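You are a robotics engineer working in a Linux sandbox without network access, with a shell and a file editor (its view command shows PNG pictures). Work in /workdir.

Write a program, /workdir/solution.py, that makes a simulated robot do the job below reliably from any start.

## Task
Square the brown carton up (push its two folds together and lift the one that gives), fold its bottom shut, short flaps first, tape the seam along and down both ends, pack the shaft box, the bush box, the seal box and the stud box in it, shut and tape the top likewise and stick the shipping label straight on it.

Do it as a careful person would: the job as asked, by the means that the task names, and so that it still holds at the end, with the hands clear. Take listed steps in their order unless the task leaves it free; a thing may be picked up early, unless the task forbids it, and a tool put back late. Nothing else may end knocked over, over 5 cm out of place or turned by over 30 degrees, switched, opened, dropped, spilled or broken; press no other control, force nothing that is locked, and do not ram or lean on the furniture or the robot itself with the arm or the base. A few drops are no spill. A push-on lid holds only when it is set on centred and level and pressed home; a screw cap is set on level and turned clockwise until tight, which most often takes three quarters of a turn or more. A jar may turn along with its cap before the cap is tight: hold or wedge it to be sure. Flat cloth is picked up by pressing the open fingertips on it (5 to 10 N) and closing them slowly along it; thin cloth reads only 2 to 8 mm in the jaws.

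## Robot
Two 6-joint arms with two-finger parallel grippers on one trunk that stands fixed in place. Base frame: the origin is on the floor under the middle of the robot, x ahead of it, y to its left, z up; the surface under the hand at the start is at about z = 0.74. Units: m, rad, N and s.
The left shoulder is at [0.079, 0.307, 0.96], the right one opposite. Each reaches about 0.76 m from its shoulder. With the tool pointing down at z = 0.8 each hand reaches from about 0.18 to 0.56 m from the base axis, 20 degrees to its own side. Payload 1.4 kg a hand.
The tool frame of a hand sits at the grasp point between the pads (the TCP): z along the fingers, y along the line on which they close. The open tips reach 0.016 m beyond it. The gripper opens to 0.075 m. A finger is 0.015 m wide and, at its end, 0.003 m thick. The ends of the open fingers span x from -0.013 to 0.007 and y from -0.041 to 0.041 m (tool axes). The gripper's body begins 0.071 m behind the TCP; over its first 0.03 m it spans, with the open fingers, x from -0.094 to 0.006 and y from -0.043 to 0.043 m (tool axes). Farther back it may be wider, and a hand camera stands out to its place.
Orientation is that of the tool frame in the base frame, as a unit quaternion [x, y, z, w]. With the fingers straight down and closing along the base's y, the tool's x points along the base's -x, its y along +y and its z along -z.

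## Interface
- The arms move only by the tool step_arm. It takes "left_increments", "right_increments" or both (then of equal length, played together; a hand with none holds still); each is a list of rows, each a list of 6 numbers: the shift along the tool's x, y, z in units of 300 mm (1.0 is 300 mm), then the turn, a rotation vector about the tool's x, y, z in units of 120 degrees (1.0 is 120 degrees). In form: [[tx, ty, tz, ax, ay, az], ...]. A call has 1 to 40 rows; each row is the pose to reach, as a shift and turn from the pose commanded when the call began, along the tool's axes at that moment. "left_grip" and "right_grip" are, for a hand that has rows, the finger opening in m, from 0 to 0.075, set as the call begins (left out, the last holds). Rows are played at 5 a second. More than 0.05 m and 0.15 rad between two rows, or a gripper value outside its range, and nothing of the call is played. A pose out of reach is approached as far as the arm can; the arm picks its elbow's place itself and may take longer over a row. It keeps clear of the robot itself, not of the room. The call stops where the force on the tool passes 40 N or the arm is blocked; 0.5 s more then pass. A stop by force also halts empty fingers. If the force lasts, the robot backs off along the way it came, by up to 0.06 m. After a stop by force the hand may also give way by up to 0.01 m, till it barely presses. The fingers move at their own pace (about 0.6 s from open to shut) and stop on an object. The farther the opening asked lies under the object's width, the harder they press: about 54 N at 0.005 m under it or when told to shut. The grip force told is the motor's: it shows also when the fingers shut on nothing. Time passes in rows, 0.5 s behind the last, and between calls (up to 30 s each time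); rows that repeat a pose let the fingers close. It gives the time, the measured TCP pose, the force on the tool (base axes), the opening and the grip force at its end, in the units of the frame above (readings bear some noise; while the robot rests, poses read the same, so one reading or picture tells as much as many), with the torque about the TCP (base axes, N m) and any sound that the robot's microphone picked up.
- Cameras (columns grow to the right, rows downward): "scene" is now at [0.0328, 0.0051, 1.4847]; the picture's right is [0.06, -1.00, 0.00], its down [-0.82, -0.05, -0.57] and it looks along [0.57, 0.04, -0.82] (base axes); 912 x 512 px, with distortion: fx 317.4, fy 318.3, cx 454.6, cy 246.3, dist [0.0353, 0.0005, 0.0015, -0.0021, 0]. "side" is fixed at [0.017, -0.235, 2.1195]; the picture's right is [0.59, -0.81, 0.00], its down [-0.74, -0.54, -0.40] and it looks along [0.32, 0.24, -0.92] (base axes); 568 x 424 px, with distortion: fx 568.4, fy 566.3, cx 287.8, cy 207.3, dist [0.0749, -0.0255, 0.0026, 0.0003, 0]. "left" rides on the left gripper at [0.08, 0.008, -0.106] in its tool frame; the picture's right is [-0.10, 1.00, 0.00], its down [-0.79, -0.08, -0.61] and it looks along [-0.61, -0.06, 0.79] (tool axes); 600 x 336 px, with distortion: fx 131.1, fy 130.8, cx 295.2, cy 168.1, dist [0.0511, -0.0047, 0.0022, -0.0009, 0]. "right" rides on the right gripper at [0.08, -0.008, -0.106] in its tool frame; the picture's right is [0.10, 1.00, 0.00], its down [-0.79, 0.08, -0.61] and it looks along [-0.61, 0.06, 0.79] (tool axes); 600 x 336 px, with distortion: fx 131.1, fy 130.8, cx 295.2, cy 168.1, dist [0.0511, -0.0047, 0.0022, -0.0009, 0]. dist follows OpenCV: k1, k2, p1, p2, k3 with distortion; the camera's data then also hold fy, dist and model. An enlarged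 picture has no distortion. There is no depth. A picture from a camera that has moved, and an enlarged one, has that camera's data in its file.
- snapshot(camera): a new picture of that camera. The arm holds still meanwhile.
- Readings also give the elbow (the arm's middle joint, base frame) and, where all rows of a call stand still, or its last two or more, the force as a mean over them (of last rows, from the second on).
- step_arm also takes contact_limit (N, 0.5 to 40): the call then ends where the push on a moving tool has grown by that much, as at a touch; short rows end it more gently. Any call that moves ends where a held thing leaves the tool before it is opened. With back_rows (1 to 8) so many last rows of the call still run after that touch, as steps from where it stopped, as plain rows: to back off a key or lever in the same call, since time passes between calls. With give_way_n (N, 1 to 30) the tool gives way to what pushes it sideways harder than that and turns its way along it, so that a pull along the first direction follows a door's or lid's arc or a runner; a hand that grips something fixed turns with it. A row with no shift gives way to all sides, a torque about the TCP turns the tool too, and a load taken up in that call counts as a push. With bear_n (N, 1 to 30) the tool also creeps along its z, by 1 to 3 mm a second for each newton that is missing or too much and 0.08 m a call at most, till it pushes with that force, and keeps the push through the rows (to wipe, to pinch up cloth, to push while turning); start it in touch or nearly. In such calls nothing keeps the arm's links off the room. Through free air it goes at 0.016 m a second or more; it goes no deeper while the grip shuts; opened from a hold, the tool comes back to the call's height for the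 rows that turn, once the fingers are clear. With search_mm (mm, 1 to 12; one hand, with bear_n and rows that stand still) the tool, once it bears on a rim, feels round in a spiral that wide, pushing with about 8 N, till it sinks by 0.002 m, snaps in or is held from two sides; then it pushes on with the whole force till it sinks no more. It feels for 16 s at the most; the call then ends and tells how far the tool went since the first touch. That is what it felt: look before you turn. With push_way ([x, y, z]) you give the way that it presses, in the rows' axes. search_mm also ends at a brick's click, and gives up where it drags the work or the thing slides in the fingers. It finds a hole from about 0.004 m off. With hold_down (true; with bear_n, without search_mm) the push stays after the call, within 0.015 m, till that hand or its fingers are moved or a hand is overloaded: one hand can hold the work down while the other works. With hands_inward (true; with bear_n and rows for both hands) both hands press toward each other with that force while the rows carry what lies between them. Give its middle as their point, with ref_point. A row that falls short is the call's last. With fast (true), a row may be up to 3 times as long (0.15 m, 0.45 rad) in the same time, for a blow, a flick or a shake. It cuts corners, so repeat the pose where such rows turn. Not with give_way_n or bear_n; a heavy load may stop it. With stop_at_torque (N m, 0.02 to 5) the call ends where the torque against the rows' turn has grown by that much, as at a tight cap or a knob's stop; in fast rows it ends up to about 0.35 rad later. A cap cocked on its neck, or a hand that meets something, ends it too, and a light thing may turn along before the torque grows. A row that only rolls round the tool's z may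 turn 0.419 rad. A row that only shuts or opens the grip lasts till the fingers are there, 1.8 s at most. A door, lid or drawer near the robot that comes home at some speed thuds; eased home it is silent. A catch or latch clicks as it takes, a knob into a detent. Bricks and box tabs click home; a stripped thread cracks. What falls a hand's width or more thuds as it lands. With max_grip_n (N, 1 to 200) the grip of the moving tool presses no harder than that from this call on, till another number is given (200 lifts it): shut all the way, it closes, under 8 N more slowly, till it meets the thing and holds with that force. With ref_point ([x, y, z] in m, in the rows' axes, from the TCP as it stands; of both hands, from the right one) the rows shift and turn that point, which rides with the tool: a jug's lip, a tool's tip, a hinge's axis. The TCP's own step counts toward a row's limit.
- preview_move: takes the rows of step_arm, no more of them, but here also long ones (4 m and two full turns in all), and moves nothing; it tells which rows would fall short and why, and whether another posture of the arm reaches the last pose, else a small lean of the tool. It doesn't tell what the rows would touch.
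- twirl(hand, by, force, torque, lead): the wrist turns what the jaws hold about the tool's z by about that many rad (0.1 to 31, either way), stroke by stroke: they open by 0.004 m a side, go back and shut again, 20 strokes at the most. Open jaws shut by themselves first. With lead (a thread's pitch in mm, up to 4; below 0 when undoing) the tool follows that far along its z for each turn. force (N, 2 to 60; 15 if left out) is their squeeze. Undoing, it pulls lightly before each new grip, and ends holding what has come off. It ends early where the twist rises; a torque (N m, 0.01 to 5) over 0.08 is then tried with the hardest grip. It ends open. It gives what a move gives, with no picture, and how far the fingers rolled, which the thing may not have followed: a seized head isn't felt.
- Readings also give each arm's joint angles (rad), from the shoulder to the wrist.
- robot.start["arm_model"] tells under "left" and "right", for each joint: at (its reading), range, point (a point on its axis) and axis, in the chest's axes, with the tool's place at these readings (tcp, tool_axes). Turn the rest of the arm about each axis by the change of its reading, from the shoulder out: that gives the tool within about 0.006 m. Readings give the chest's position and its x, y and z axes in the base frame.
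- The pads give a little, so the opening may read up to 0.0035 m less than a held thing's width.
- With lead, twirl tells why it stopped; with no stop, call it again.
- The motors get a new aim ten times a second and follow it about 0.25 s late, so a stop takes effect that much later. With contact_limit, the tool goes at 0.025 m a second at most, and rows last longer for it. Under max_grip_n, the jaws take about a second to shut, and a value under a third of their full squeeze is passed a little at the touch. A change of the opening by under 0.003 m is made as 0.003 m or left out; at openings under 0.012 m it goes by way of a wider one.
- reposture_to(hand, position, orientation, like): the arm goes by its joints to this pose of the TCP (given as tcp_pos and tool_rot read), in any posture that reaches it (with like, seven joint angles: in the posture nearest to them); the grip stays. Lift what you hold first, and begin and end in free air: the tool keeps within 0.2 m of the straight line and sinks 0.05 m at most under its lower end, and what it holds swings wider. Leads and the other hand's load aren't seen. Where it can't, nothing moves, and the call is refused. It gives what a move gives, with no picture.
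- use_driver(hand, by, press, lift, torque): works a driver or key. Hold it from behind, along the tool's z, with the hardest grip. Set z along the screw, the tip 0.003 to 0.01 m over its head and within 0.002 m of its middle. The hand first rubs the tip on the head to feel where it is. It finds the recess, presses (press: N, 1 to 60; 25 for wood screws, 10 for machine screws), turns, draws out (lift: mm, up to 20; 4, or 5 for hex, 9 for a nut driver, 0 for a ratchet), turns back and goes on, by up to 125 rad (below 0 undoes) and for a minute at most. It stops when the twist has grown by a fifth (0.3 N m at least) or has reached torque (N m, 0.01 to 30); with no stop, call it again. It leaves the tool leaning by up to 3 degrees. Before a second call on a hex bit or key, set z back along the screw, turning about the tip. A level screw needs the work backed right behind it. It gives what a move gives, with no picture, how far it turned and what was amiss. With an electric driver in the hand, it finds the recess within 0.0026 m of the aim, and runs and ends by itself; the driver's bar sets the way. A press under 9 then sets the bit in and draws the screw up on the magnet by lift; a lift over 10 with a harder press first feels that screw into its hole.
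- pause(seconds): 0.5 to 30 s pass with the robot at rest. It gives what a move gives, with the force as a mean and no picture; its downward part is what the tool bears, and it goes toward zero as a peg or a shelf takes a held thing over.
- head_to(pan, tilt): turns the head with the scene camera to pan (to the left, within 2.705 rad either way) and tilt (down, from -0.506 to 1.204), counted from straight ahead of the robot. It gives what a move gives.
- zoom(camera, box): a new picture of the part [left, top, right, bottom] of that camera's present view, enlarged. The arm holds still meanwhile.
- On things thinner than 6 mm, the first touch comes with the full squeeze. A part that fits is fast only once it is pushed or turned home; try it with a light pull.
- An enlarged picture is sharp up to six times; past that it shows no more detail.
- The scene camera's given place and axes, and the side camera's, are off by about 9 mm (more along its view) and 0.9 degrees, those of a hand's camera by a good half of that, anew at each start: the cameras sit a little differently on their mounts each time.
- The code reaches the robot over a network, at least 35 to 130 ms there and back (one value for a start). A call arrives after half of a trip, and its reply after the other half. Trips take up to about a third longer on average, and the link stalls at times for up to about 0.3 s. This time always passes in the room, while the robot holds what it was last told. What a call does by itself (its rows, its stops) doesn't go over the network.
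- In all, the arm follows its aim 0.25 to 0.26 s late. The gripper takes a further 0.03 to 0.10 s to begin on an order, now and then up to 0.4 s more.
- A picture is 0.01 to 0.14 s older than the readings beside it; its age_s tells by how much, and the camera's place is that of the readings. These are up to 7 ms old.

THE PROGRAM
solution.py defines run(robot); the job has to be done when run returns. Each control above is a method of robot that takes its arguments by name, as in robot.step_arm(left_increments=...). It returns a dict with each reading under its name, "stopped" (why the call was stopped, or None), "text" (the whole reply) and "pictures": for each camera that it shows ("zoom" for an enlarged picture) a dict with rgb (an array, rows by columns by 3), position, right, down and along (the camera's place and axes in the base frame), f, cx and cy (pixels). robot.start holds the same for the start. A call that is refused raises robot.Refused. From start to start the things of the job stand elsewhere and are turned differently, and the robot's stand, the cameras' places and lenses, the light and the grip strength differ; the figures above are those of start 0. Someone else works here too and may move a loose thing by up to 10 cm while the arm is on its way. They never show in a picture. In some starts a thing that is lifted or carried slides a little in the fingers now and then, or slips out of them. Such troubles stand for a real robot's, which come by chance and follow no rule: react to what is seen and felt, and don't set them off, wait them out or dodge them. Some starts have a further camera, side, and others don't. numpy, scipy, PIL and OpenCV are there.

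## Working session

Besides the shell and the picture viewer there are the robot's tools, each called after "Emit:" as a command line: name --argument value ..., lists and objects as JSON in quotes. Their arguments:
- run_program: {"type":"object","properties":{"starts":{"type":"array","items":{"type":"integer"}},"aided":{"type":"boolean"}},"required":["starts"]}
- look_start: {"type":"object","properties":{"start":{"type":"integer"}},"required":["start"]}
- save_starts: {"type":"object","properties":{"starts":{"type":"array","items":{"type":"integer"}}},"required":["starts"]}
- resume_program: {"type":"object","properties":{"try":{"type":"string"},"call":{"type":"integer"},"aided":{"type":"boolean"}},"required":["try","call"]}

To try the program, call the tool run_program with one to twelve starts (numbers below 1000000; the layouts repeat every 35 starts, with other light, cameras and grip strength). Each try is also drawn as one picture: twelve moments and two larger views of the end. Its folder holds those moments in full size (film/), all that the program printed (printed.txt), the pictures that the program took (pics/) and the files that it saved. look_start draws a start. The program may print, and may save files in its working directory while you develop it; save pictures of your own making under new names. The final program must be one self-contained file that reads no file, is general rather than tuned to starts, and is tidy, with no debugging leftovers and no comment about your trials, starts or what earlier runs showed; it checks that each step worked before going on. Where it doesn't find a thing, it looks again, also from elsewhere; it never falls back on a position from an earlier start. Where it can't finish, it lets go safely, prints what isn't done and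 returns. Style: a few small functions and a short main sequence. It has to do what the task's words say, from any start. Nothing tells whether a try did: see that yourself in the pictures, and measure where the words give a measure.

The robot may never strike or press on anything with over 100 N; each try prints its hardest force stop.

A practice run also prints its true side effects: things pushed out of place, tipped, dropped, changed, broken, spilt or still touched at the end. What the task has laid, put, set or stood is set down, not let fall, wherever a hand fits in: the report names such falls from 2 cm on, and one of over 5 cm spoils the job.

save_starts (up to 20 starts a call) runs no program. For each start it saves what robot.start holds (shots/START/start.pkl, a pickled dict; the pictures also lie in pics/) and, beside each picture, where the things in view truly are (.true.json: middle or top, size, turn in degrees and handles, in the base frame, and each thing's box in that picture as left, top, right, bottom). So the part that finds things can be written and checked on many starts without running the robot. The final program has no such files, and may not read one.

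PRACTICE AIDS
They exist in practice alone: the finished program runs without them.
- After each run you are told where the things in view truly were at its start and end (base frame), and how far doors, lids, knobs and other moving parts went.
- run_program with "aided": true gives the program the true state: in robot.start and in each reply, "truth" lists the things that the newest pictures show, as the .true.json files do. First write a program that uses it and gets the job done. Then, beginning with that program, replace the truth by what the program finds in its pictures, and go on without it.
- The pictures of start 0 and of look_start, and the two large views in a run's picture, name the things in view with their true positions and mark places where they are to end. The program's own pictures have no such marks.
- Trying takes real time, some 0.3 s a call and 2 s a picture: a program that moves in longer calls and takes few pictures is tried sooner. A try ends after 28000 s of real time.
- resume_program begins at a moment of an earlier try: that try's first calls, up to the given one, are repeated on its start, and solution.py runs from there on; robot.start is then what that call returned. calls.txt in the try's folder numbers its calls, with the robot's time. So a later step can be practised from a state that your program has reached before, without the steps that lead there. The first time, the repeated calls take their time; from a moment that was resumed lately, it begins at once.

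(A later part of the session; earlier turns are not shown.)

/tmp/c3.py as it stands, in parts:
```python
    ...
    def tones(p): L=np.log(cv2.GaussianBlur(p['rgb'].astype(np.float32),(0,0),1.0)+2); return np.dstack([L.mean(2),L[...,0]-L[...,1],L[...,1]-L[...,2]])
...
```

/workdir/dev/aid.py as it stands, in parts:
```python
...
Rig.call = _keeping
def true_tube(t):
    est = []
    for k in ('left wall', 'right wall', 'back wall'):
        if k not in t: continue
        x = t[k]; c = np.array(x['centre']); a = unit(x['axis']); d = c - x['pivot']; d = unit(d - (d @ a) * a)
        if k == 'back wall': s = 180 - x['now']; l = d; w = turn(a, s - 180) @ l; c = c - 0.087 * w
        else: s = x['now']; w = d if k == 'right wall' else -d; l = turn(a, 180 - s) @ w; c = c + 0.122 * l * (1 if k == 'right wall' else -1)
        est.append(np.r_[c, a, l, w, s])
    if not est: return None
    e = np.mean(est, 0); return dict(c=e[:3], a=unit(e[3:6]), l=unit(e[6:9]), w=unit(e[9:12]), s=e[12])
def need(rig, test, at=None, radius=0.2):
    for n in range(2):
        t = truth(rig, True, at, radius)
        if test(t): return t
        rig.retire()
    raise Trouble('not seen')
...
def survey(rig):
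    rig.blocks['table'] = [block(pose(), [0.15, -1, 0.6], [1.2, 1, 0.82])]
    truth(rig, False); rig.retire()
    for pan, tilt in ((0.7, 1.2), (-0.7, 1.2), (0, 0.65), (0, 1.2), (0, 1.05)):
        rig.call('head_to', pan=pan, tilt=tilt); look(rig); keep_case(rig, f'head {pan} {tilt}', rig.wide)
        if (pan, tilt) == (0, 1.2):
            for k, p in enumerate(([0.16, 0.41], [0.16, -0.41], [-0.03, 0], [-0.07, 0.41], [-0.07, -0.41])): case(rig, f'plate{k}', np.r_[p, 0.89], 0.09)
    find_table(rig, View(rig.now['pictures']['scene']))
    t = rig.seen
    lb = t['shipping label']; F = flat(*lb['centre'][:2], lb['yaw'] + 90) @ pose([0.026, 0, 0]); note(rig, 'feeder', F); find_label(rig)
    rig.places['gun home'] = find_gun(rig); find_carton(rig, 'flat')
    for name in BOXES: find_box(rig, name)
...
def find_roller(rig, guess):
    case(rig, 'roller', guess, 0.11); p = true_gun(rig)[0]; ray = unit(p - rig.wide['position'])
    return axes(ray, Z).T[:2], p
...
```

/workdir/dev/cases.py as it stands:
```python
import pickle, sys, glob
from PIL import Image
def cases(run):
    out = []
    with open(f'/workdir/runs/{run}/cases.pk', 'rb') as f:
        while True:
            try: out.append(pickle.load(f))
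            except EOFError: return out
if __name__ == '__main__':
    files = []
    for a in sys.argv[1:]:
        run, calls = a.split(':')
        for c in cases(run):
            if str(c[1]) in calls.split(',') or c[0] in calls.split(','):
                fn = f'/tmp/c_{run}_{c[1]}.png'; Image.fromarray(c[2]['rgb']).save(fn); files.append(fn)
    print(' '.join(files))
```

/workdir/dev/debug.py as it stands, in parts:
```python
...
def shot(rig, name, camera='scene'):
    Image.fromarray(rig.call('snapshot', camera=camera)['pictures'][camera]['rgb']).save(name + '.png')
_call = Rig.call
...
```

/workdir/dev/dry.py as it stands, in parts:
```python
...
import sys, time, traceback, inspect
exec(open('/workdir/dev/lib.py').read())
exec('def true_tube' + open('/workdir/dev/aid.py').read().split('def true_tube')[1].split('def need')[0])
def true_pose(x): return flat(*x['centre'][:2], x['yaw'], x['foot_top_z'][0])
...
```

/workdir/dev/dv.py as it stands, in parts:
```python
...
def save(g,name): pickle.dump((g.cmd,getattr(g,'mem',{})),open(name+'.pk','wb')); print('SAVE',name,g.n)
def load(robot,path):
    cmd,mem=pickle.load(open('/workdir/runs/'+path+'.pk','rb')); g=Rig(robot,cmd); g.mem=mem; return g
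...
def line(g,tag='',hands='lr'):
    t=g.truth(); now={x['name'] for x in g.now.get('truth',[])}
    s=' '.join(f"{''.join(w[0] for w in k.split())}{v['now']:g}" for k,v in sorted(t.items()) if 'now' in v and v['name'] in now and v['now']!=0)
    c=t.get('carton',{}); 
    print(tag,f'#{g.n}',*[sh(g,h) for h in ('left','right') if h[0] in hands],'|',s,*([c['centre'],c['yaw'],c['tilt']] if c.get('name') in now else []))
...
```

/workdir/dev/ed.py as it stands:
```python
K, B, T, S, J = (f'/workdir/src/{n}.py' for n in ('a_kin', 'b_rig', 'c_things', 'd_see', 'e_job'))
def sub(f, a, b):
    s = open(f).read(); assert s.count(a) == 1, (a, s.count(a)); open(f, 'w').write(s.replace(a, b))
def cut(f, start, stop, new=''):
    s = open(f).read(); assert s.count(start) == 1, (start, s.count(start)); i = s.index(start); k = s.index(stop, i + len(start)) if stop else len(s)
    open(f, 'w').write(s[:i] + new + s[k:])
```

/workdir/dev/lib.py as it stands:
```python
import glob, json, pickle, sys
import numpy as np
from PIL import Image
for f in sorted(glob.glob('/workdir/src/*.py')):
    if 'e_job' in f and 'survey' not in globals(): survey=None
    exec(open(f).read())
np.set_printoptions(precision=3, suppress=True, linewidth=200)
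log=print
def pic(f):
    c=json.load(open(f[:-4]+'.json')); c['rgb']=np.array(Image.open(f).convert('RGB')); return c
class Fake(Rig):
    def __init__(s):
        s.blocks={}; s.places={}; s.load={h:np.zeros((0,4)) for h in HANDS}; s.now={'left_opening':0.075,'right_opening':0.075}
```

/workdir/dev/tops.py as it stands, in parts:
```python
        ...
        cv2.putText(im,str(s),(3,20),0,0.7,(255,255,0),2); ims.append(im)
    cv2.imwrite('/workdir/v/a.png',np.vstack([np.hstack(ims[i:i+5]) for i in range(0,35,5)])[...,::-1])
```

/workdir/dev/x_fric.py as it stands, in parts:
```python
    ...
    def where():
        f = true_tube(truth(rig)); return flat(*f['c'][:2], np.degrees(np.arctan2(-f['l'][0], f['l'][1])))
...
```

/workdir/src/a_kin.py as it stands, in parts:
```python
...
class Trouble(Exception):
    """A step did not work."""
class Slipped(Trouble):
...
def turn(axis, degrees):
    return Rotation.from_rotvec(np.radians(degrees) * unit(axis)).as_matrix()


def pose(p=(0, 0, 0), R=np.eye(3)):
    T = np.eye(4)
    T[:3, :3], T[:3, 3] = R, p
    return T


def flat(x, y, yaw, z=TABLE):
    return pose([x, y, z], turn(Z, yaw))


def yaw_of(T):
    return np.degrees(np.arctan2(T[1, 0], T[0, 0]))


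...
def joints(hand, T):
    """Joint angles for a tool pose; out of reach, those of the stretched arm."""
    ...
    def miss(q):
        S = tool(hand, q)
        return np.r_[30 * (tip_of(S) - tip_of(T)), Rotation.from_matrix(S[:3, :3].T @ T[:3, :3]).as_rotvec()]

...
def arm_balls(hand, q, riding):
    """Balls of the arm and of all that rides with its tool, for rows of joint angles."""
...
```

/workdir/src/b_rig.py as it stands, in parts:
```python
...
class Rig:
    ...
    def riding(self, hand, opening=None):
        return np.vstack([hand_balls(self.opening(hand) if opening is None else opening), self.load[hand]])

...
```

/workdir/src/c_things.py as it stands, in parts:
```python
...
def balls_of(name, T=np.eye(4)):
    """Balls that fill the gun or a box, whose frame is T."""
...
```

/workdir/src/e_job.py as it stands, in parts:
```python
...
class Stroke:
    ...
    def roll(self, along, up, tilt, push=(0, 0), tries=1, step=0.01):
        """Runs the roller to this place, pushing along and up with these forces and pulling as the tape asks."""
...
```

```bash
cd /workdir && cat > src/d_see.py <<'EOF'


# ---------------------------------------------------------------- seeing

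# Colours by brightness (against the wood), red over green and green over blue (against grey), all as logarithms.
COLOURS = {
    'grey': lambda bright, red, yellow: np.hypot(red - 0.03, yellow - 0.03) < 0.19,
    'white': lambda bright, red, yellow: (np.hypot(red - 0.03, yellow - 0.03) < 0.19) & (bright > 0.15),
    'black': lambda bright, red, yellow: (bright < -0.75) & (yellow < 0.45) & (red < 0.35),
    'brown': lambda bright, red, yellow: (abs(red - 0.26) < 0.15) & (abs(yellow - 0.43) < 0.22),
    'orange': lambda bright, red, yellow: (red > 0.32) & (yellow > 1.5 * red + 0.03),
    'red': lambda bright, red, yellow: red > yellow + 0.25,
    'blue': lambda bright, red, yellow: yellow < -0.2,
    'green': lambda bright, red, yellow: (red < -0.15) & (yellow > 0.24),
    'yellow': lambda bright, red, yellow: (red < 0.32) & (yellow > 0.75)}


class View:
    """A picture with its camera; grey is how a grey thing looks in it."""

    def __init__(self, picture, error=np.eye(4), grey=(0, 0, 0)):
        self.eye = pose(picture['position'], np.column_stack([picture[k] for k in ('right', 'down', 'along')])) @ error
        self.focus = np.array([picture['f'], picture.get('fy', picture['f'])])
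        self.middle = np.array([picture['cx'], picture['cy']])
        self.lens = np.array(picture.get('dist', np.zeros(5)), float)
        light = np.log(cv2.GaussianBlur(np.float32(picture['rgb']), (0, 0), 1.1) + 2)
        self.tones = np.dstack([light.mean(2), -np.diff(light)]) - np.float32(grey)
        self.size = np.array(light.shape[1::-1])
        brown = self.shows('brown')
        self.tones[..., 0] -= np.percentile(self.tones[brown, 0], 65) if brown.sum() > 500 else np.median(self.tones[..., 0])
        self.hidden = np.zeros_like(brown)

    def shows(self, colour):
        return COLOURS[colour](*np.moveaxis(self.tones, -1, 0))

    def pinkness(self):
        """Above zero on card, below it on wood."""
        return 1.5 * self.tones[..., 1] - self.tones[..., 2] + 0.08

    def pixels(self, points):
        d = (np.asarray(points, float) - self.eye[:3, 3]) @ self.eye[:3, :3]
        x, y = (np.clip(d[..., k] / np.maximum(d[..., 2], 0.02), -3, 3) for k in (0, 1))
        k1, k2, p1, p2, k3 = self.lens
        r = x * x + y * y
        s = 1 + r * (k1 + r * (k2 + r * k3))
        bent = np.stack([x * s + 2 * p1 * x * y + p2 * (r + 2 * x * x), y * s + p1 * (r + 2 * y * y) + 2 * p2 * x * y], -1)
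        return self.middle + self.focus * bent

    def sample(self, image, pixels):
        uv = np.float32(pixels).reshape(-1, pixels.shape[-2], 2)
        values = cv2.remap(np.float32(image), uv, None, cv2.INTER_LINEAR, borderMode=cv2.BORDER_REPLICATE)
        return values.reshape(pixels.shape[:-1] + image.shape[2:])

    def contains(self, pixels):
        return ((pixels > 0) & (pixels < self.size - 1)).all(-1)

    def plan(self, mask, z, step=0.004):
        """A mask of the picture laid on a level plane, and where each of its cells lies."""
        points = np.stack(np.meshgrid(np.arange(0.1, 1.05, step), np.arange(-0.85, 0.85, step), z, indexing='ij'), -1)[:, :, 0]
        pixels = self.pixels(points)
        return (self.sample(mask, pixels) > 0.5) & self.contains(pixels), points

    def cover(self, faces, shrink=1):
        """The pixels that these four-sided faces fill, in a picture that many times smaller."""
        mask = np.zeros(-(-self.size[::-1] // shrink), np.uint8)
        for corners in np.int32(np.round(16 * self.pixels(faces) / shrink)):
            cv2.fillConvexPoly(mask, corners, 1, shift=4)
        return mask.view(bool)

    def shade(self, balls):
        """The pixels that these balls fill."""
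        mask = np.zeros(self.size[::-1], np.uint8)
        depths = (balls[:, :3] - self.eye[:3, 3]) @ self.eye[:3, 2]
        for centre, radius in zip(self.pixels(balls[:, :3]), self.focus[0] * (balls[:, 3] + 0.018) / np.maximum(depths, 0.05)):
            cv2.circle(mask, tuple(map(int, centre)), int(radius), 1, -1)
        return mask.view(bool)


def look(rig, point=None, radius=None):
    """A new head picture, enlarged round the point if one is given, with what the arms hide in it."""
    if point is None:
        picture = rig.wide = rig.call('snapshot', camera='scene')['pictures']['scene']
    else:
        wide = View(rig.wide, rig.mount)
        half = min(wide.size[1] / 2, wide.focus[1] * radius / np.linalg.norm(point - wide.eye[:3, 3])) * wide.size / wide.size[1]
        middle = np.clip(wide.pixels(point), half, wide.size - half)
        picture = rig.call('zoom', camera='scene', box=[int(round(v)) for v in (*(middle - half), *(middle + half))])['pictures']['zoom']
    view = View(picture, rig.mount, rig.grey)
    for hand in HANDS:
        balls = arm_balls(hand, joints(hand, rig.at(hand)), rig.riding(hand))[0]
        view.hidden |= (view.shade(balls[:10]) | view.shade(balls[10:]) & ~view.shows('white')) & ~view.shows('brown')
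    return view


def patches(mask, least=1):
    """The connected parts of a mask, the largest first."""
    labels, _ = ndimage.label(mask)
    sizes = np.bincount(labels.ravel())
    return [labels == i for i in np.argsort(-sizes) if i and sizes[i] >= least]


# ---------------------------------------------------------------- fitting shapes to pictures

def face(corner, a, b):
    return np.add(corner, [0 * a, a, a + b, b])


def cuboid(low, high):
    a, b, c = np.diag(np.subtract(high, low))
    return np.array([face(low + c, a, b), face(low, a, c), face(low, b, c), face(low + b, a, c), face(low + a, b, c)])


def disc(centre, radius):
    rim = np.array([centre + radius * turn(Z, a) @ X for a in range(0, 361, 30)])
    return np.array([[centre, *rim[k:k + 3]] for k in range(0, 12, 2)])


def placed(shape, values):
    """The faces of a shape; the values are its x, y and yaw, and then those that bend it."""
    return put(flat(*values[:3]), shape(*values[3:]))


def climb(score, values, steps, rounds=4):
    """The values with the highest score near these, and that score."""
    values = np.array(values, float)
    top = score(values)
    moves = [sign * move for move in np.diag(steps) if move.any() for sign in (1, -1)]
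    for scale in 0.5 ** np.arange(rounds):
        for _ in range(10):
            before = top
            for move in moves:
                trial = score(values + scale * move)
                if trial > top:
                    top, values = trial, values + scale * move
            if top == before:
                break
    return top, values


def fit_outline(view, signs, shape, starts, steps):
    """Lays a shape over the pixels that speak for it (signs above 0) and off those that speak against it."""
    small = cv2.blur(signs, (2, 2))[::2, ::2]

    def score(values):
        return small[view.cover(placed(shape, values), 2)].sum()

    starts = sorted(starts, key=score, reverse=True)[:4]
    rough = max((climb(score, values, steps, 2) for values in starts), key=lambda pair: pair[0])[1]
    return climb(score, rough, np.divide(steps, 4), 3)[1]


def agreement(view, signs, faces):
    """How well the picture bears out these faces (1 at best), and the share of them that it shows."""
    inside = view.cover(faces)
    rim = ndimage.binary_dilation(inside, iterations=12) & ~ndimage.binary_dilation(inside, iterations=3)
    known = abs(signs[inside]).sum() + 1
    spilt = np.maximum(signs[rim], 0).sum() / (abs(signs[rim]).sum() + 1)
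    shown = view.contains(view.pixels(faces)).mean() * (1 - view.hidden[inside].sum() / (inside.sum() + 1))
    return signs[inside].sum() / known - spilt, shown


def edge_pieces(faces, count=6):
    """The sides of the faces, each cut into pieces, as pairs of points."""
    shares = (np.arange(count)[:, None] + [0.1, 0.9]) / count
    return (faces[:, :, None, None] + shares[..., None] * (np.roll(faces, -1, 1) - faces)[:, :, None, None]).reshape(-1, 2, 3)


def in_sight(view, pieces, faces):
    """Which pieces of edge neither the faces nor the arms hide."""
    eye, points = view.eye[:3, 3], pieces.reshape(-1, 3)
    frames = np.stack([faces[:, 1] - faces[:, 0], faces[:, 3] - faces[:, 0]], -1)
    inverses = np.linalg.inv(np.concatenate([frames, unit_rows(np.cross(frames[..., 0], frames[..., 1]))[..., None]], -1))
    start = np.einsum('fij,fj->fi', inverses, eye - faces[:, 0])[:, None]
    way = np.einsum('fij,nj->fni', inverses, points - eye)
    share = -start[..., 2] / (way[..., 2] + 1e-12)
    met = (start + share[..., None] * way)[..., :2]
    behind = ((share < 0.99) & (abs(met - 0.5) < 0.5).all(-1)).any(0).reshape(-1, 2).any(1)
    pixels = view.pixels(pieces)
    covered = view.sample(cv2.dilate(np.uint8(view.hidden), np.ones((13, 13))), pixels).any(1)
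    return ~behind & ~covered & view.contains(pixels).all(1)


def unit_rows(vectors):
    return vectors / (np.linalg.norm(vectors, axis=-1, keepdims=True) + 1e-12)


def contrasts(view, pixels, reach):
    """For pieces of edge: their normals, and how sharp an edge lies at each whole pixel within reach beside them."""
    normals = unit_rows((pixels[:, 1] - pixels[:, 0]) @ [[0, 1], [-1, 0]])
    along = np.linspace(pixels[:, 0], pixels[:, 1], 12, axis=1)
    across = np.arange(-reach - 1, reach + 2)[:, None, None] * normals[:, None, None]
    profiles = view.sample(view.tones, along[:, None] + across).mean(2) * [1, 2, 2]
    return normals, np.linalg.norm(profiles[:, 2:] - profiles[:, :-2], axis=-1)


def align(miss, values, spread):
    """The values, near these, at which the weighted misses in pixels are least."""
    scaled = least_squares(lambda u: np.r_[miss(values + u * spread), u], np.zeros(len(values)), loss='cauchy', f_scale=1.5, max_nfev=15).x
    return values + scaled * spread


def fit_edges(view, shape, values, spread, reach):
    """Moves a shape until its edges lie on the sharpest ones within reach in the picture."""
    faces = placed(shape, values)
    seen = in_sight(view, edge_pieces(faces), faces)
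    if seen.sum() < 6:
        return values
    pixels = view.pixels(edge_pieces(faces)[seen])
    normals, sharp = contrasts(view, pixels, reach)
    offsets = np.arange(-reach, reach + 1)
    found = (sharp * (1 - 0.4 * (offsets / reach) ** 2)).argmax(1)
    weights = np.clip(sharp.max(1) / 0.06 - 0.3, 0, 1) * np.minimum(1, np.linalg.norm(pixels[:, 1] - pixels[:, 0], axis=1) / 25)
    aims = (pixels.mean(1) * normals).sum(1) + offsets[found]
    return align(lambda v: weights * ((view.pixels(edge_pieces(placed(shape, v))[seen]).mean(1) * normals).sum(1) - aims), values, spread)
EOF
cat /tmp/all.txt; cat > dev/vl.py <<'EOF'
import sys; sys.path.insert(0,'/workdir/dev')
exec(open('/workdir/dev/lib.py').read())
exec('def true_tube' + open('/workdir/dev/aid.py').read().split('def true_tube')[1].split('def need')[0])
from cases import cases
import os, time
class Replay(Rig):
    """gives a stored picture for any look"""
    def __init__(s):
        s.blocks={}; s.places={}; s.holds={}; s.load={h:NOTHING for h in HANDS}; s.mount=np.eye(4); s.grey=np.zeros(3); s.now={}
    def use(s,c):
        s.c=c; s.hands=c[4]
        for h in HANDS: s.now[h+'_opening']=c[4][h][1]
        s.load['right']=balls_of('gun',np.linalg.inv(TAPING_GRASP)) if 0.018<c[4]['right'][1]<0.026 else NOTHING
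    def at(s,h): return s.hands[h][0]
    def call(s,name,**k): return {'pictures':{'scene':s.c[2],'zoom':s.c[2]}}
    def retire(s,*a): raise Trouble('retire')
def draw(view,rgb,faces,col=(255,0,0),seen=True):
    P=edge_pieces(faces); ok=in_sight(view,P,faces) if seen else np.ones(len(P),bool); im=np.ascontiguousarray(rgb).copy()
    for a,b in view.pixels(P[ok]): cv2.line(im,tuple(np.int32(a*16)),tuple(np.int32(b*16)),col,1,cv2.LINE_AA,4)
    return im
def sheet(ims,cols,scale,fn='/workdir/v/a.png'):
    ims=[cv2.resize(i,None,fx=scale,fy=scale,interpolation=cv2.INTER_AREA) for i in ims]; h=max(i.shape[0] for i in ims); w=max(i.shape[1] for i in ims)
    S=np.zeros((h*-(-len(ims)//cols),w*cols,3),np.uint8)
    for k,i in enumerate(ims): S[k//cols*h:k//cols*h+i.shape[0],k%cols*w:k%cols*w+i.shape[1]]=i
    Image.fromarray(S).save(fn)
def text(im,s): return cv2.putText(np.ascontiguousarray(im),s,(5,28),0,0.9,(255,255,0),2)
RUNS=[d.split('/')[3] for d in sorted(glob.glob('/workdir/runs/*/cases.pk')) if int(d.split('/')[3][:3])>=76]
EOF
cat > /tmp/c4.py <<'EOF'
exec(open('/workdir/dev/vl.py').read())
ims=[]
for run in ('078_start14','078_start7','078_start24','078_start1','078_start21','078_start8'):
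    c=[c for c in cases(run) if c[0]=='head 0 1.05'][0]; v=View(c[2])
    rgb=(255*(c[2]['rgb']/255)**0.55).astype(np.uint8)
    ims.append(draw(v,rgb,face(np.array([-0.07,-0.41,0.89]),0.23*X,0.82*Y)[None],seen=False)[290:])
sheet(ims,2,1)
EOF
python3 /tmp/c4.py
```

```text
(no output)
```

View /workdir/v/a.png

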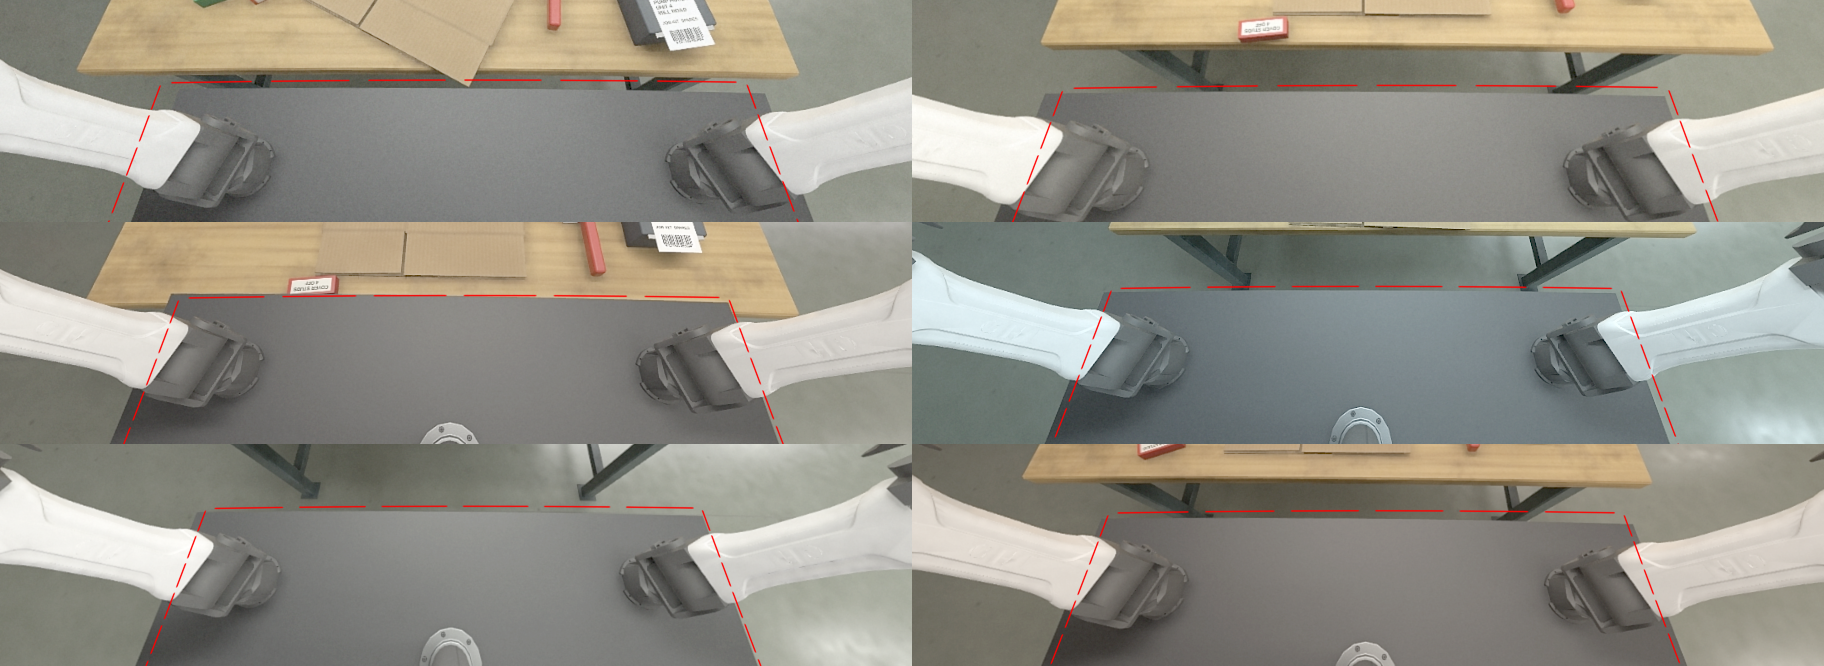

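```bash
cd /workdir && sed -i 's/share < 0.99)/share < 0.997)/' src/d_see.py && cat >> src/d_see.py <<'EOF'


class Looks:
    """What a thing looks like: its shape, which may bend in these ways, and the signs that a picture gives of it."""

    def __init__(self, shape, signs, radius, bends=((),), steps=(), refine=None, least=0.6):
        self.shape, self.signs, self.radius, self.bends, self.refine, self.least = shape, signs, radius, bends, refine, least
        self.steps = np.r_[0.07 * radius, 0.07 * radius, 8, steps]
        self.middle = shape(*bends[0]).mean((0, 1))

    def match(self, view, places, share=0.5):
        """The values that fit the picture, beginning at these places; None if it does not bear them out."""
        signs = np.float32(self.signs(view))
        values = fit_outline(view, signs, self.shape, [np.r_[T[:2, 3], yaw_of(T), bend] for T in places for bend in self.bends], self.steps)
        if self.refine:
            values = self.refine(view, signs, self.shape, values)
        quality, shown = agreement(view, signs, placed(self.shape, values))
        log('   match', values, round(quality, 2), round(shown, 2), keep_match(self, view, values, quality, shown))
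        return values if quality > self.least and shown > share else None

    def likely_places(self, view):
        """The three places on the table that look most like the thing."""
        mask, points = view.plan(self.signs(view) > 0.5, TABLE + self.middle[2])
        faces = self.shape(*self.bends[0]) - self.middle
        half, yaws, scores = int(np.linalg.norm(faces[..., :2], axis=-1).max() / 0.004) + 5, range(0, 360, 15), []
        for yaw in yaws:
            inside = np.zeros((2 * half + 1,) * 2, np.uint8)
            for corners in put(flat(0, 0, yaw), faces)[..., 1::-1]:
                cv2.fillConvexPoly(inside, np.int32(np.round(half + corners / 0.004)), 1)
            scores.append(cv2.filter2D(np.float32(mask), -1, 2.0 * inside - cv2.dilate(inside, np.ones((7, 7))), borderType=cv2.BORDER_CONSTANT))
        scores = np.array(scores)
        for _ in range(3):
            k, i, j = np.unravel_index(scores.argmax(), scores.shape)
            if scores[k, i, j] > 8:
                yield flat(*points[i, j, :2], yaws[k]) @ pose(-self.middle * [1, 1, 0])
            scores[:, np.linalg.norm(points - points[i, j], axis=-1) < 0.07] = 0

    def check(self, rig, place, yaws=(0,), share=0.5):
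        """Looks closely at a place, for the thing turned there in any of these ways."""
        turned = [place @ pose(self.middle, turn(Z, yaw)) @ pose(-self.middle) for yaw in yaws]
        return self.match(look(rig, put(place, self.middle), self.radius), turned, share)

    def search(self, rig, name, guess=None):
        """Looks where the thing should be, then all over the table with the arms aside, then with the head turned."""
        values = None if guess is None else self.check(rig, guess)
        for pan in (0, 0.3, -0.3):
            if values is not None:
                break
            rig.retire()
            places = list(self.likely_places(turn_head(rig, pan)))
            values = next((v for v in (self.check(rig, T, range(0, 360, 20), 0.4) for T in places) if v is not None), None)
            if pan:
                turn_head(rig, 0)
        if values is None:
            raise Trouble(f'the {name} is not to be seen as it should be')
        return values


def turn_head(rig, pan):
    rig.call('head_to', pan=pan, tilt=1.05)
    return look(rig)


# ---------------------------------------------------------------- finding the things

def signs_of(colour, against):
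    return lambda view: (view.shows(colour) * 1.0 - (np.any([view.shows(other) for other in against], 0) & ~view.shows(colour))) * ~view.hidden


def card_signs(view):
    return np.where(view.shows('brown'), np.clip(view.pinkness() / 0.03, -1, 1), -1.0 * view.shows('grey')) * ~view.hidden * (view.tones[..., 0] > -1.6)


def gun_shape():
    """Its red hub and handle."""
    return np.vstack([disc(np.array([0.04, 0.0075, 0.056]), 0.037), cuboid(np.array([-0.154, -0.029, 0.013]), [-0.03, -0.005, 0.045])])


def label_shape(height):
    return lambda: face([-0.057, -0.038, height], 0.114 * X, 0.076 * Y)[None]


def tube_shape(near):
    """The carton on its long wall; its near end reaches so far."""
    def faces(shear):
        corner, depth, length = np.array([-near, -LENGTH, 0.003]), (near + DEPTH + FLAP) * X, 2 * LENGTH * Y
        side = 2 * WIDTH * turn(X, -shear) @ -Y + 0.004 * Z
        return np.array([face(corner, depth, length), face(corner + side, depth, length), face(corner, depth, side), face(corner + length, depth, side)])

    return faces


def upright_shape(end):
    """The standing carton: its four flaps, then its four walls."""
    def faces(skew, *angles):
        flaps, walls = [], []
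        for way, angle in zip((Y, -Y, X, -X), angles):
            along, inward = np.cross(Z, way), np.sin(np.radians(angle)) * -way + np.cos(np.radians(angle)) * Z
            half, foot = along * [WIDTH, LENGTH, 0], way * [WIDTH, LENGTH, 0]
            hinge = foot + (CREASE[end] - 0.0035 * abs(way[1])) * Z + 0.002 * np.cross(along, inward)
            flaps.append(face(hinge - half + 0.002 * along, 2 * half - 0.004 * along, FLAP * inward))
            walls.append(face(foot + 0.0015 * (way - along) - half, 2 * half + 0.003 * along, CREASE[end] * Z))
        return np.array(flaps + walls) @ [[1, np.radians(skew), 0], [0, 1, 0], [0, 0, 1]]

    return faces


def refine_tube(view, signs, shape, values):
    for reach in (6, 3):
        values = fit_edges(view, shape, values, np.array([0.005, 0.005, 2, 3]), reach)
    return values


def refine_upright(view, signs, shape, values):
    """Finds each flap's angle by where its edges show, and fits all edges."""
    def score(k, angle):
        faces = placed(shape, np.r_[values[:4 + k], angle, values[5 + k:]])
        pieces = edge_pieces(faces[k:k + 1])[6:]
        pixels = view.pixels(pieces[in_sight(view, pieces, faces)])
        sharp = np.minimum(contrasts(view, pixels, 2)[1].max(1), 0.14) - 0.055 if len(pixels) else []
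        return np.linalg.norm(pixels[:, 1] - pixels[:, 0], axis=1) @ sharp + 0.04 * small[view.cover(faces, 2)].sum() - 0.02 * abs(angle - values[4 + k])

    small = cv2.blur(signs, (2, 2))[::2, ::2]
    values = fit_edges(view, shape, values, np.array([0.005, 0.005, 2, 3, 1, 1, 1, 1]), 6)
    for reach in (5, 3):
        for k in (3, 2, 0, 1):
            values[4 + k] = max(np.arange(-12, 93 if k > 1 else 120, 3), key=lambda angle: score(k, angle))
        values = fit_edges(view, shape, values, np.array([0.005, 0.005, 2, 3, 4, 4, 4, 4]), reach)
    return values


BOX_COLOURS = dict(zip(BOXES, ('blue', 'green', 'yellow', 'red')))
LOOKS = {name: Looks(lambda name=name: cuboid(*np.array(SHAPES[name][0])), signs_of(colour, ('brown', 'orange', *BOX_COLOURS.values())), 0.13)
         for name, colour in BOX_COLOURS.items()}
LOOKS.update({
    'gun': Looks(gun_shape, signs_of('red', ('brown', 'orange', 'grey')), 0.18),
    'label': Looks(label_shape(0.075), signs_of('white', ('brown', 'black')), 0.12),
    'stuck label': Looks(label_shape(CREASE['top'] + 0.004), signs_of('white', ('brown', 'orange')), 0.13),
    'tube': Looks(tube_shape(DEPTH + FLAP), card_signs, 0.25, [(0,), (45,), (90,)], [6], refine_tube),
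    'tipped': Looks(tube_shape(DEPTH + 0.004), card_signs, 0.25, [(90,)], [2], refine_tube)})
LOOKS.update({end: Looks(upright_shape(end), card_signs, 0.25, [(0, 0, 0, 0, 0), (0, 95, 95, 0, 0), (0, 90, 90, 53, 53), (0, 90, 90, 90, 90)],
                         [0, 0, 0, 12, 12], refine_upright) for end in CREASE})
EOF
cat >> dev/vl.py <<'EOF'
def keep_match(*a): global LAST; LAST=a; return ''
log=lambda *a: None
def true_pose(x): return flat(*x['centre'][:2], x['yaw'])
def grey_of(pic):
    v=View(pic); L=np.log(cv2.GaussianBlur(np.float32(pic['rgb']),(0,0),1.1)+2); T=np.dstack([0*L[...,0],-np.diff(L)])
    return np.median(T[v.cover(face([0.05,-0.15,0.89],0.08*X,0.3*Y)[None])],0)
def truth_of(c):
    """(looks name, true pose) of a case"""
    n,t=c[0],c[3]
    if n in BOXES: return n,true_pose(t[n])
    if n=='gun': return n,true_pose(t['red tape gun'])
    if n=='feeder': x=t['shipping label']; return 'label',flat(*x['centre'][:2],x['yaw']+90)
    if n in ('flat','lying','shear','tipped') or n.split()[0] in CREASE:
        f=true_tube(t); C=flat(*f['c'][:2],np.degrees(np.arctan2(-f['l'][0],f['l'][1])))
        if n.split()[0] in CREASE: return n.split()[0],C
        return 'tipped' if n=='tipped' else 'tube',C@pose([0,0.087*np.cos(np.radians(f['s'])),0])
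    return None,None
EOF
cat > /tmp/c5.py <<'EOF'
exec(open('/workdir/dev/vl.py').read())
M={}; ims=[]
for run in RUNS:
    cs=cases(run); rig=Replay(); rig.wide=[c for c in cs if c[0]=='head 0 1.05'][0][2]; rig.grey=grey_of(rig.wide); obs=[]; s=int(run[9:]); done=set()
    for c in cs:
        if c[0] not in (*BOXES,'gun','feeder') or c[0] in done: continue
        done.add(c[0]); k,T=truth_of(c); rig.use(c); L=LOOKS[k]
        v=L.check(rig,T,(0,15,-15)); view,vals=LAST[1:3]
        if v is None: print(run,c[0],'fail',LAST[3:]); continue
        if k=='gun' and len(ims)<2 or k!='gun' and 2<=len(ims)<8: ims.append(draw(view,c[2]['rgb'],placed(L.shape,v))[:,200:712])
        if k!='gun': obs.append((c[2],view.pixels(put(flat(*v),L.middle)),put(T,L.middle)))
        elif k=='gun': M.setdefault('gun',[]).append((s,c,v,T))
    def E(u): return pose(u[:3]*0.007,Rotation.from_rotvec(u[3:]*0.012).as_matrix())
    views=[View(p) for p,_,_ in obs]; eyes=[v.eye for v in views]
    def res(u):
        r=[]
        for v,e,(p,px,P) in zip(views,eyes,obs): v.eye=e@E(u); r+=list((v.pixels(P)-px)/v.focus*0.9/0.0007)
        return np.r_[r,u]
    u=least_squares(res,np.zeros(6)).x; M[s]=E(u); print(run,(u[:3]*7).round(1),np.degrees(u[3:]*0.012).round(2),'res mm',(np.abs(res(u)[:-6]).max()*0.7).round(1))
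M.pop('gun'); pickle.dump(M,open('/workdir/dev/mounts.pk','wb')); sheet(ims,4,0.9)
EOF
python3 /tmp/c5.py; cat /tmp/all.txt
```

```text
076_start0 stud box fail (np.float32(0.2678279), np.float64(1.0))
076_start0 [-4.1 -8.   5.2] [0.15 0.16 0.7 ] res mm 0.8
076_start1 [ 2.6 -1.8  2.4] [ 0.    0.39 -0.22] res mm 0.8
076_start10 [1.6 5.1 2.3] [ 0.78 -0.32 -0.11] res mm 0.3
076_start13 [  8.9  -1.  -10.4] [ 0.12 -0.03  0.9 ] res mm 0.8
076_start14 stud box fail (np.float32(0.5561555), np.float64(1.0))
076_start14 [-8.5 -8.8 -2.6] [ 0.   -1.15 -0.05] res mm 1.1
076_start19 seal box fail (np.float32(0.5585204), np.float64(1.0))
076_start19 stud box fail (np.float32(0.55463356), np.float64(1.0))
076_start19 [ 5.3 -7.2 12.1] [0.79 0.49 0.09] res mm 0.3
076_start2 [-2.  -0.4  2.5] [-0.67 -0.02  0.76] res mm 0.3
076_start23 [-3.4 -3.  -4.2] [ 0.76 -0.63 -0.1 ] res mm 0.7
076_start25 [-1.1  0.9 15.8] [ 0.72 -0.15  0.  ] res mm 0.6
076_start26 seal box fail (np.float32(0.5941651), np.float64(1.0))
076_start26 [ 3.  -1.5 18.2] [ 0.01 -0.25 -0.34] res mm 0.7
076_start3 seal box fail (np.float32(0.58215123), np.float64(1.0))
076_start3 [ 2.   7.5 -6.9] [ 0.4  -1.07  0.45] res mm 0.7
076_start5 [ 2.1 -1.1 -1.4] [ 0.33  0.25 -0.02] res mm 0.4
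078_start1 [ 2.3 -3.2  2. ] [-0.08  0.42 -0.2 ] res mm 0.6
078_start10 [2.  4.9 2.3] [ 0.75 -0.34 -0.13] res mm 0.6
078_start12 seal box fail (np.float32(0.52563965), np.float64(1.0))
078_start12 stud box fail (np.float32(0.3090951), np.float64(1.0))
078_start12 [ 4.4 -2.1 -2.4] [ 0.64 -0.16 -0.7 ] res mm 0.6
078_start14 stud box fail (np.float32(0.5471179), np.float64(1.0))
078_start14 [-9.4 -9.3 -2.4] [-0.01 -1.1  -0.05] res mm 1.4
078_start19 seal box fail (np.float32(0.53855836), np.float64(1.0))
078_start19 stud box fail (np.float32(0.57668054), np.float64(1.0))
078_start19 [ 5.7 -6.7 12.1] [0.82 0.47 0.07] res mm 0.3
078_start21 [-0.2 -2.  -0.2] [ 0.29 -0.01 -0.15] res mm 0.0
078_start24 seal box fail (np.float32(0.40420228), np.float64(1.0))
078_start24 [-1.6  3.8  6.5] [-0.11  0.24 -1.06] res mm 0.4
078_start26 [ 7.7 -4.5 18.6] [-0.18 -0.49 -0.39] res mm 1.1
078_start34 seal box fail (np.float32(0.45961928), np.float64(1.0))
078_start34 [-2.   0.1  2.5] [-0.52  0.57  0.61] res mm 0.9
078_start4 seal box fail (np.float32(0.4960116), np.float64(1.0))
078_start4 [-5.  -9.3 -0.6] [0.82 0.14 0.11] res mm 0.3
078_start7 bush box fail (np.float32(0.47608024), np.float64(1.0))
078_start7 [ 3.3 -5.1 11.6] [-0.32  0.55 -0.58] res mm 0.5
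078_start8 shaft box fail (np.float32(0.5169879), np.float64(1.0))
078_start8 [ 1.3  1.1 13.5] [ 0.61 -0.36 -0.49] res mm 0.3
```

View /workdir/v/a.png

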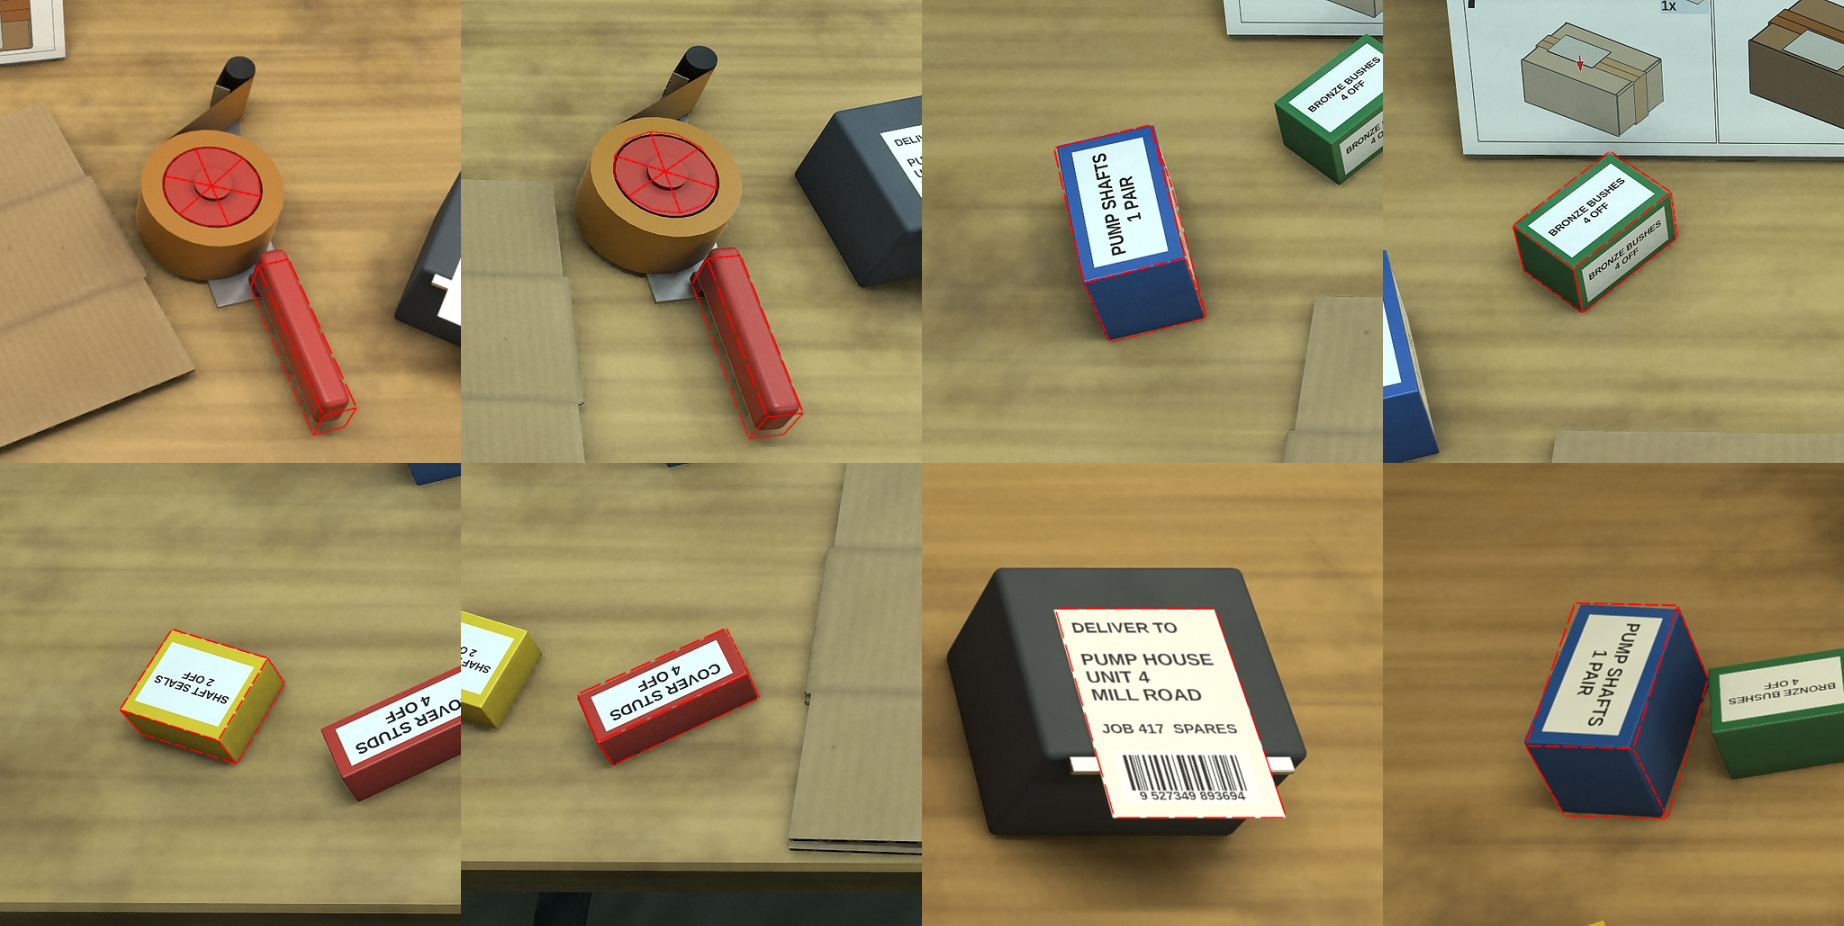

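```bash
cd /workdir && cat > /tmp/e3.py <<'EOF'
exec(open('/workdir/dev/ed.py').read())
cut(S, "def signs_of", "def card_signs", '''def signs_of(colour, against):
    """Pixels of the colour, and what they enclose, speak for a thing."""
    def signs(view):
        own = ndimage.binary_fill_holes(ndimage.binary_closing(view.shows(colour), iterations=2))
        return np.where(own, 1.0, -1.0 * np.any([view.shows(other) for other in against], 0)) * ~view.hidden

    return signs


''')
sub(S, "cuboid(np.array([-0.154, -0.029, 0.013]), [-0.03, -0.005, 0.045])", "cuboid(np.array([-0.151, -0.026, 0.016]), [-0.031, -0.007, 0.043])")
open(S, 'a').write('''
PLATE = np.array([0.15, 0.41, 0.89])   # the front left corner of the plate that carries the arms


def calibrate(rig):
    """Finds the head camera's colour cast and how it sits on its mount, from the robot's own plate."""
    def mount(u):
        return pose(u[:3], Rotation.from_rotvec(u[3:]).as_matrix())

    def offsets(u):
        view.eye = given @ mount(u)
        return ((view.pixels(pieces).mean(1) - pixels.mean(1)) * normals).sum(1)

    view = View(rig.wide)
    rig.grey = np.median(view.tones[view.cover(face([0.05, -0.15, PLATE[2]], 0.07 * X, 0.3 * Y)[None])], 0) * [0, 1, 1]
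    view = View(rig.wide, grey=rig.grey)
    rig.grey[2] -= np.median(view.pinkness()[view.shows('brown')]) + 0.035
    sides = [[x, x + 0.012] for x in (*np.arange(-0.07, 0.02, 0.012), PLATE[0] - 0.026, PLATE[0] - 0.014)]
    pieces = np.array([[[x, side * PLATE[1], PLATE[2]] for x in xs[::side]] for side in (1, -1) for xs in sides]
                      + [[[PLATE[0], y + d, PLATE[2]] for d in (0.015, -0.015)] for y in np.linspace(-0.38, 0.38, 24)])
    pieces = pieces[view.contains(view.pixels(pieces) + [0, 6]).all(1)]
    given, pixels, spread = view.eye, view.pixels(pieces), np.array([0.005, 0.005, 0.01, 0.009, 0.009, 0.009])
    normals, sharp = contrasts(view, pixels, 30)
    sharp = np.minimum(sharp, 0.25)
    first = sharp - np.pad(np.maximum.accumulate(sharp, 1), ((0, 0), (4, 0)))[:, :-4]
    first = ndimage.gaussian_filter1d(np.clip(first, 0, 0.08), 1, axis=1)
    slopes = np.array([offsets(step) for step in np.diag(spread)])
    guesses = np.random.default_rng(0).normal(0, 1.2, (30000, 6))
    u = guesses[first[np.arange(len(pieces)), np.clip(np.int32(np.round(guesses @ slopes)) + 30, 0, 60)].sum(1).argmax()] * spread
    for reach in (3, 2):
        window = sharp * (abs(np.arange(-30, 31) - offsets(u)[:, None]) <= reach)
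        peak = window ** 2 * (window > 0.6 * window.max(1, keepdims=True))
        found, weights = peak @ np.arange(-30, 31) / (peak.sum(1) + 1e-9), 3 * np.clip(window.max(1) / 0.05 - 0.3, 0, 1)
        u = spread * least_squares(lambda v: np.r_[np.arctan(weights * (offsets(v * spread) - found) / 2) * 2, v], u / spread).x
    log('mount', u, rig.grey, np.sort(abs(offsets(u) - found))[::4], keep_plate(pieces, normals, pixels, found, weights))
    rig.mount = mount(u)
''')
EOF
python3 /tmp/e3.py; cat >> dev/vl.py <<'EOF'
def keep_plate(*a): global PL; PL=a
def ground_error(pic,A,B):
    """how far points seen through mount A land from where mount B has them"""
    a,b=View(pic,A),View(pic,B); P=np.array([[.45,0,.74],[.45,0,.93],[.6,.45,.77],[.3,.4,.77],[.45,-.3,.77],[.35,-.5,.81]])
    d=((P-b.eye[:3,3])@b.eye[:3,:3])@a.eye[:3,:3].T; Q=a.eye[:3,3]+d*((P[:,2]-a.eye[2,3])/d[:,2])[:,None]; return (Q-P)[:,:2]*1000
EOF
python3 /tmp/c5.py | grep fail; cat > /tmp/c6.py <<'EOF'
exec(open('/workdir/dev/vl.py').read())
M=pickle.load(open('/workdir/dev/mounts.pk','rb')); done=set(); E=[]; obs=[]
if len(sys.argv)>1: PLATE[:]=[float(x) for x in sys.argv[1:4]]
for run in RUNS[::-1]:
    s=int(run[9:])
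    if s in done or s==21: continue
    done.add(s); rig=Replay(); rig.wide=[c for c in cases(run) if c[0]=='head 0 1.05'][0][2]; calibrate(rig)
    e=ground_error(rig.wide,rig.mount,M[s]); E.append(e); print(s,e.round(0).astype(int).tolist(),np.abs(ground_error(rig.wide,np.eye(4),M[s])).max().round(),rig.grey.round(2))
    obs.append((View(rig.wide,M[s]),*PL))
print(np.mean(E,0).round(1).tolist(),np.std(E,0).round(1).tolist())
def res(p):
    r=[]
    for v,pieces,normals,pixels,found,w in obs:
        P=pieces.copy(); side=abs(abs(P[:,0,1])-PLATE[1])<1e-6; P[side,:,1]*=p[1]/PLATE[1]; P[~side,:,0]=p[0]; P[...,2]=p[2]
        r+=list(w/3*(((v.pixels(P).mean(1)-pixels.mean(1))*normals).sum(1)-found))
    return r
print(least_squares(res,PLATE.copy(),loss='cauchy').x.round(4).tolist())
EOF
python3 /tmp/c6.py; cat /tmp/all.txt
```

```text
076_start0 stud box fail (np.float32(0.576234), np.float64(1.0))
8 [[-8, -1], [-8, 0], [-9, -2], [-8, -1], [-8, -1], [-8, -1]] 14.0 [-0.    0.06  0.06]
7 [[-6, 0], [-7, -1], [-5, 0], [-6, 0], [-7, 0], [-7, 0]] 22.0 [-0.    0.01  0.06]
4 [[-36, -2], [-35, -2], [-36, -4], [-34, -2], [-36, 0], [-35, 1]] 29.0 [-0. -0.  0.]
34 [[-31, 0], [-27, 1], [-38, 2], [-35, 2], [-26, -2], [-23, -7]] 14.0 [-0.   -0.    0.05]
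26 [[-8, 1], [-9, 2], [-8, -2], [-7, 0], [-9, 1], [-10, 1]] 11.0 [-0.    0.01  0.08]
24 [[-46, -7], [-43, -8], [-43, -17], [-35, -8], [-50, -2], [-49, 2]] 20.0 [-0.    0.02  0.03]
19 [[-36, 0], [-36, 0], [-38, -3], [-35, -1], [-36, 1], [-35, 2]] 22.0 [-0.   -0.05 -0.  ]
14 [[-41, -9], [-41, -8], [-45, -22], [-36, -17], [-42, -3], [-39, 1]] 35.0 [-0.   -0.02  0.02]
12 [[-9, 0], [-8, 1], [-12, -5], [-8, -2], [-8, 1], [-7, 0]] 18.0 [-0.    0.03  0.04]
10 [[-9, 0], [-8, 1], [-10, -3], [-8, -1], [-8, 1], [-8, 0]] 8.0 [-0.   -0.01  0.08]
1 [[-8, 0], [-8, 0], [-10, -1], [-8, -1], [-8, 0], [-7, 0]] 11.0 [ 0.   -0.16 -0.07]
5 [[-8, 0], [-7, 0], [-9, -1], [-8, -1], [-7, 0], [-7, 0]] 9.0 [-0.   -0.04  0.05]
3 [[-10, -3], [-9, -1], [-15, -12], [-7, -7], [-10, -1], [-8, -1]] 22.0 [-0.   -0.01 -0.02]
25 [[-7, 0], [-7, 0], [-8, -2], [-7, -1], [-7, 0], [-7, 0]] 12.0 [-0.    0.05  0.08]
23 [[-8, -1], [-9, 0], [-12, -4], [-9, -4], [-7, 0], [-5, 0]] 24.0 [-0.    0.    0.05]
2 [[-7, 0], [-8, 0], [-8, -1], [-7, -1], [-7, 0], [-7, 0]] 17.0 [-0.   -0.01  0.04]
13 [[-10, 1], [-9, 2], [-14, -5], [-9, -2], [-9, 2], [-8, 1]] 15.0 [-0.    0.01  0.05]
0 [[-8, 0], [-7, 0], [-8, 0], [-8, 1], [-8, 0], [-8, 0]] 19.0 [-0.   -0.02 -0.01]
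[[-16.5, -1.2], [-15.8, -0.7], [-18.2, -4.5], [-15.3, -2.6], [-16.3, -0.2], [-15.4, -0.1]] [[13.6, 2.6], [13.0, 2.8], [13.8, 6.1], [12.4, 4.2], [14.1, 1.2], [13.8, 1.8]]
[0.1666, 0.4414, 0.845]
```

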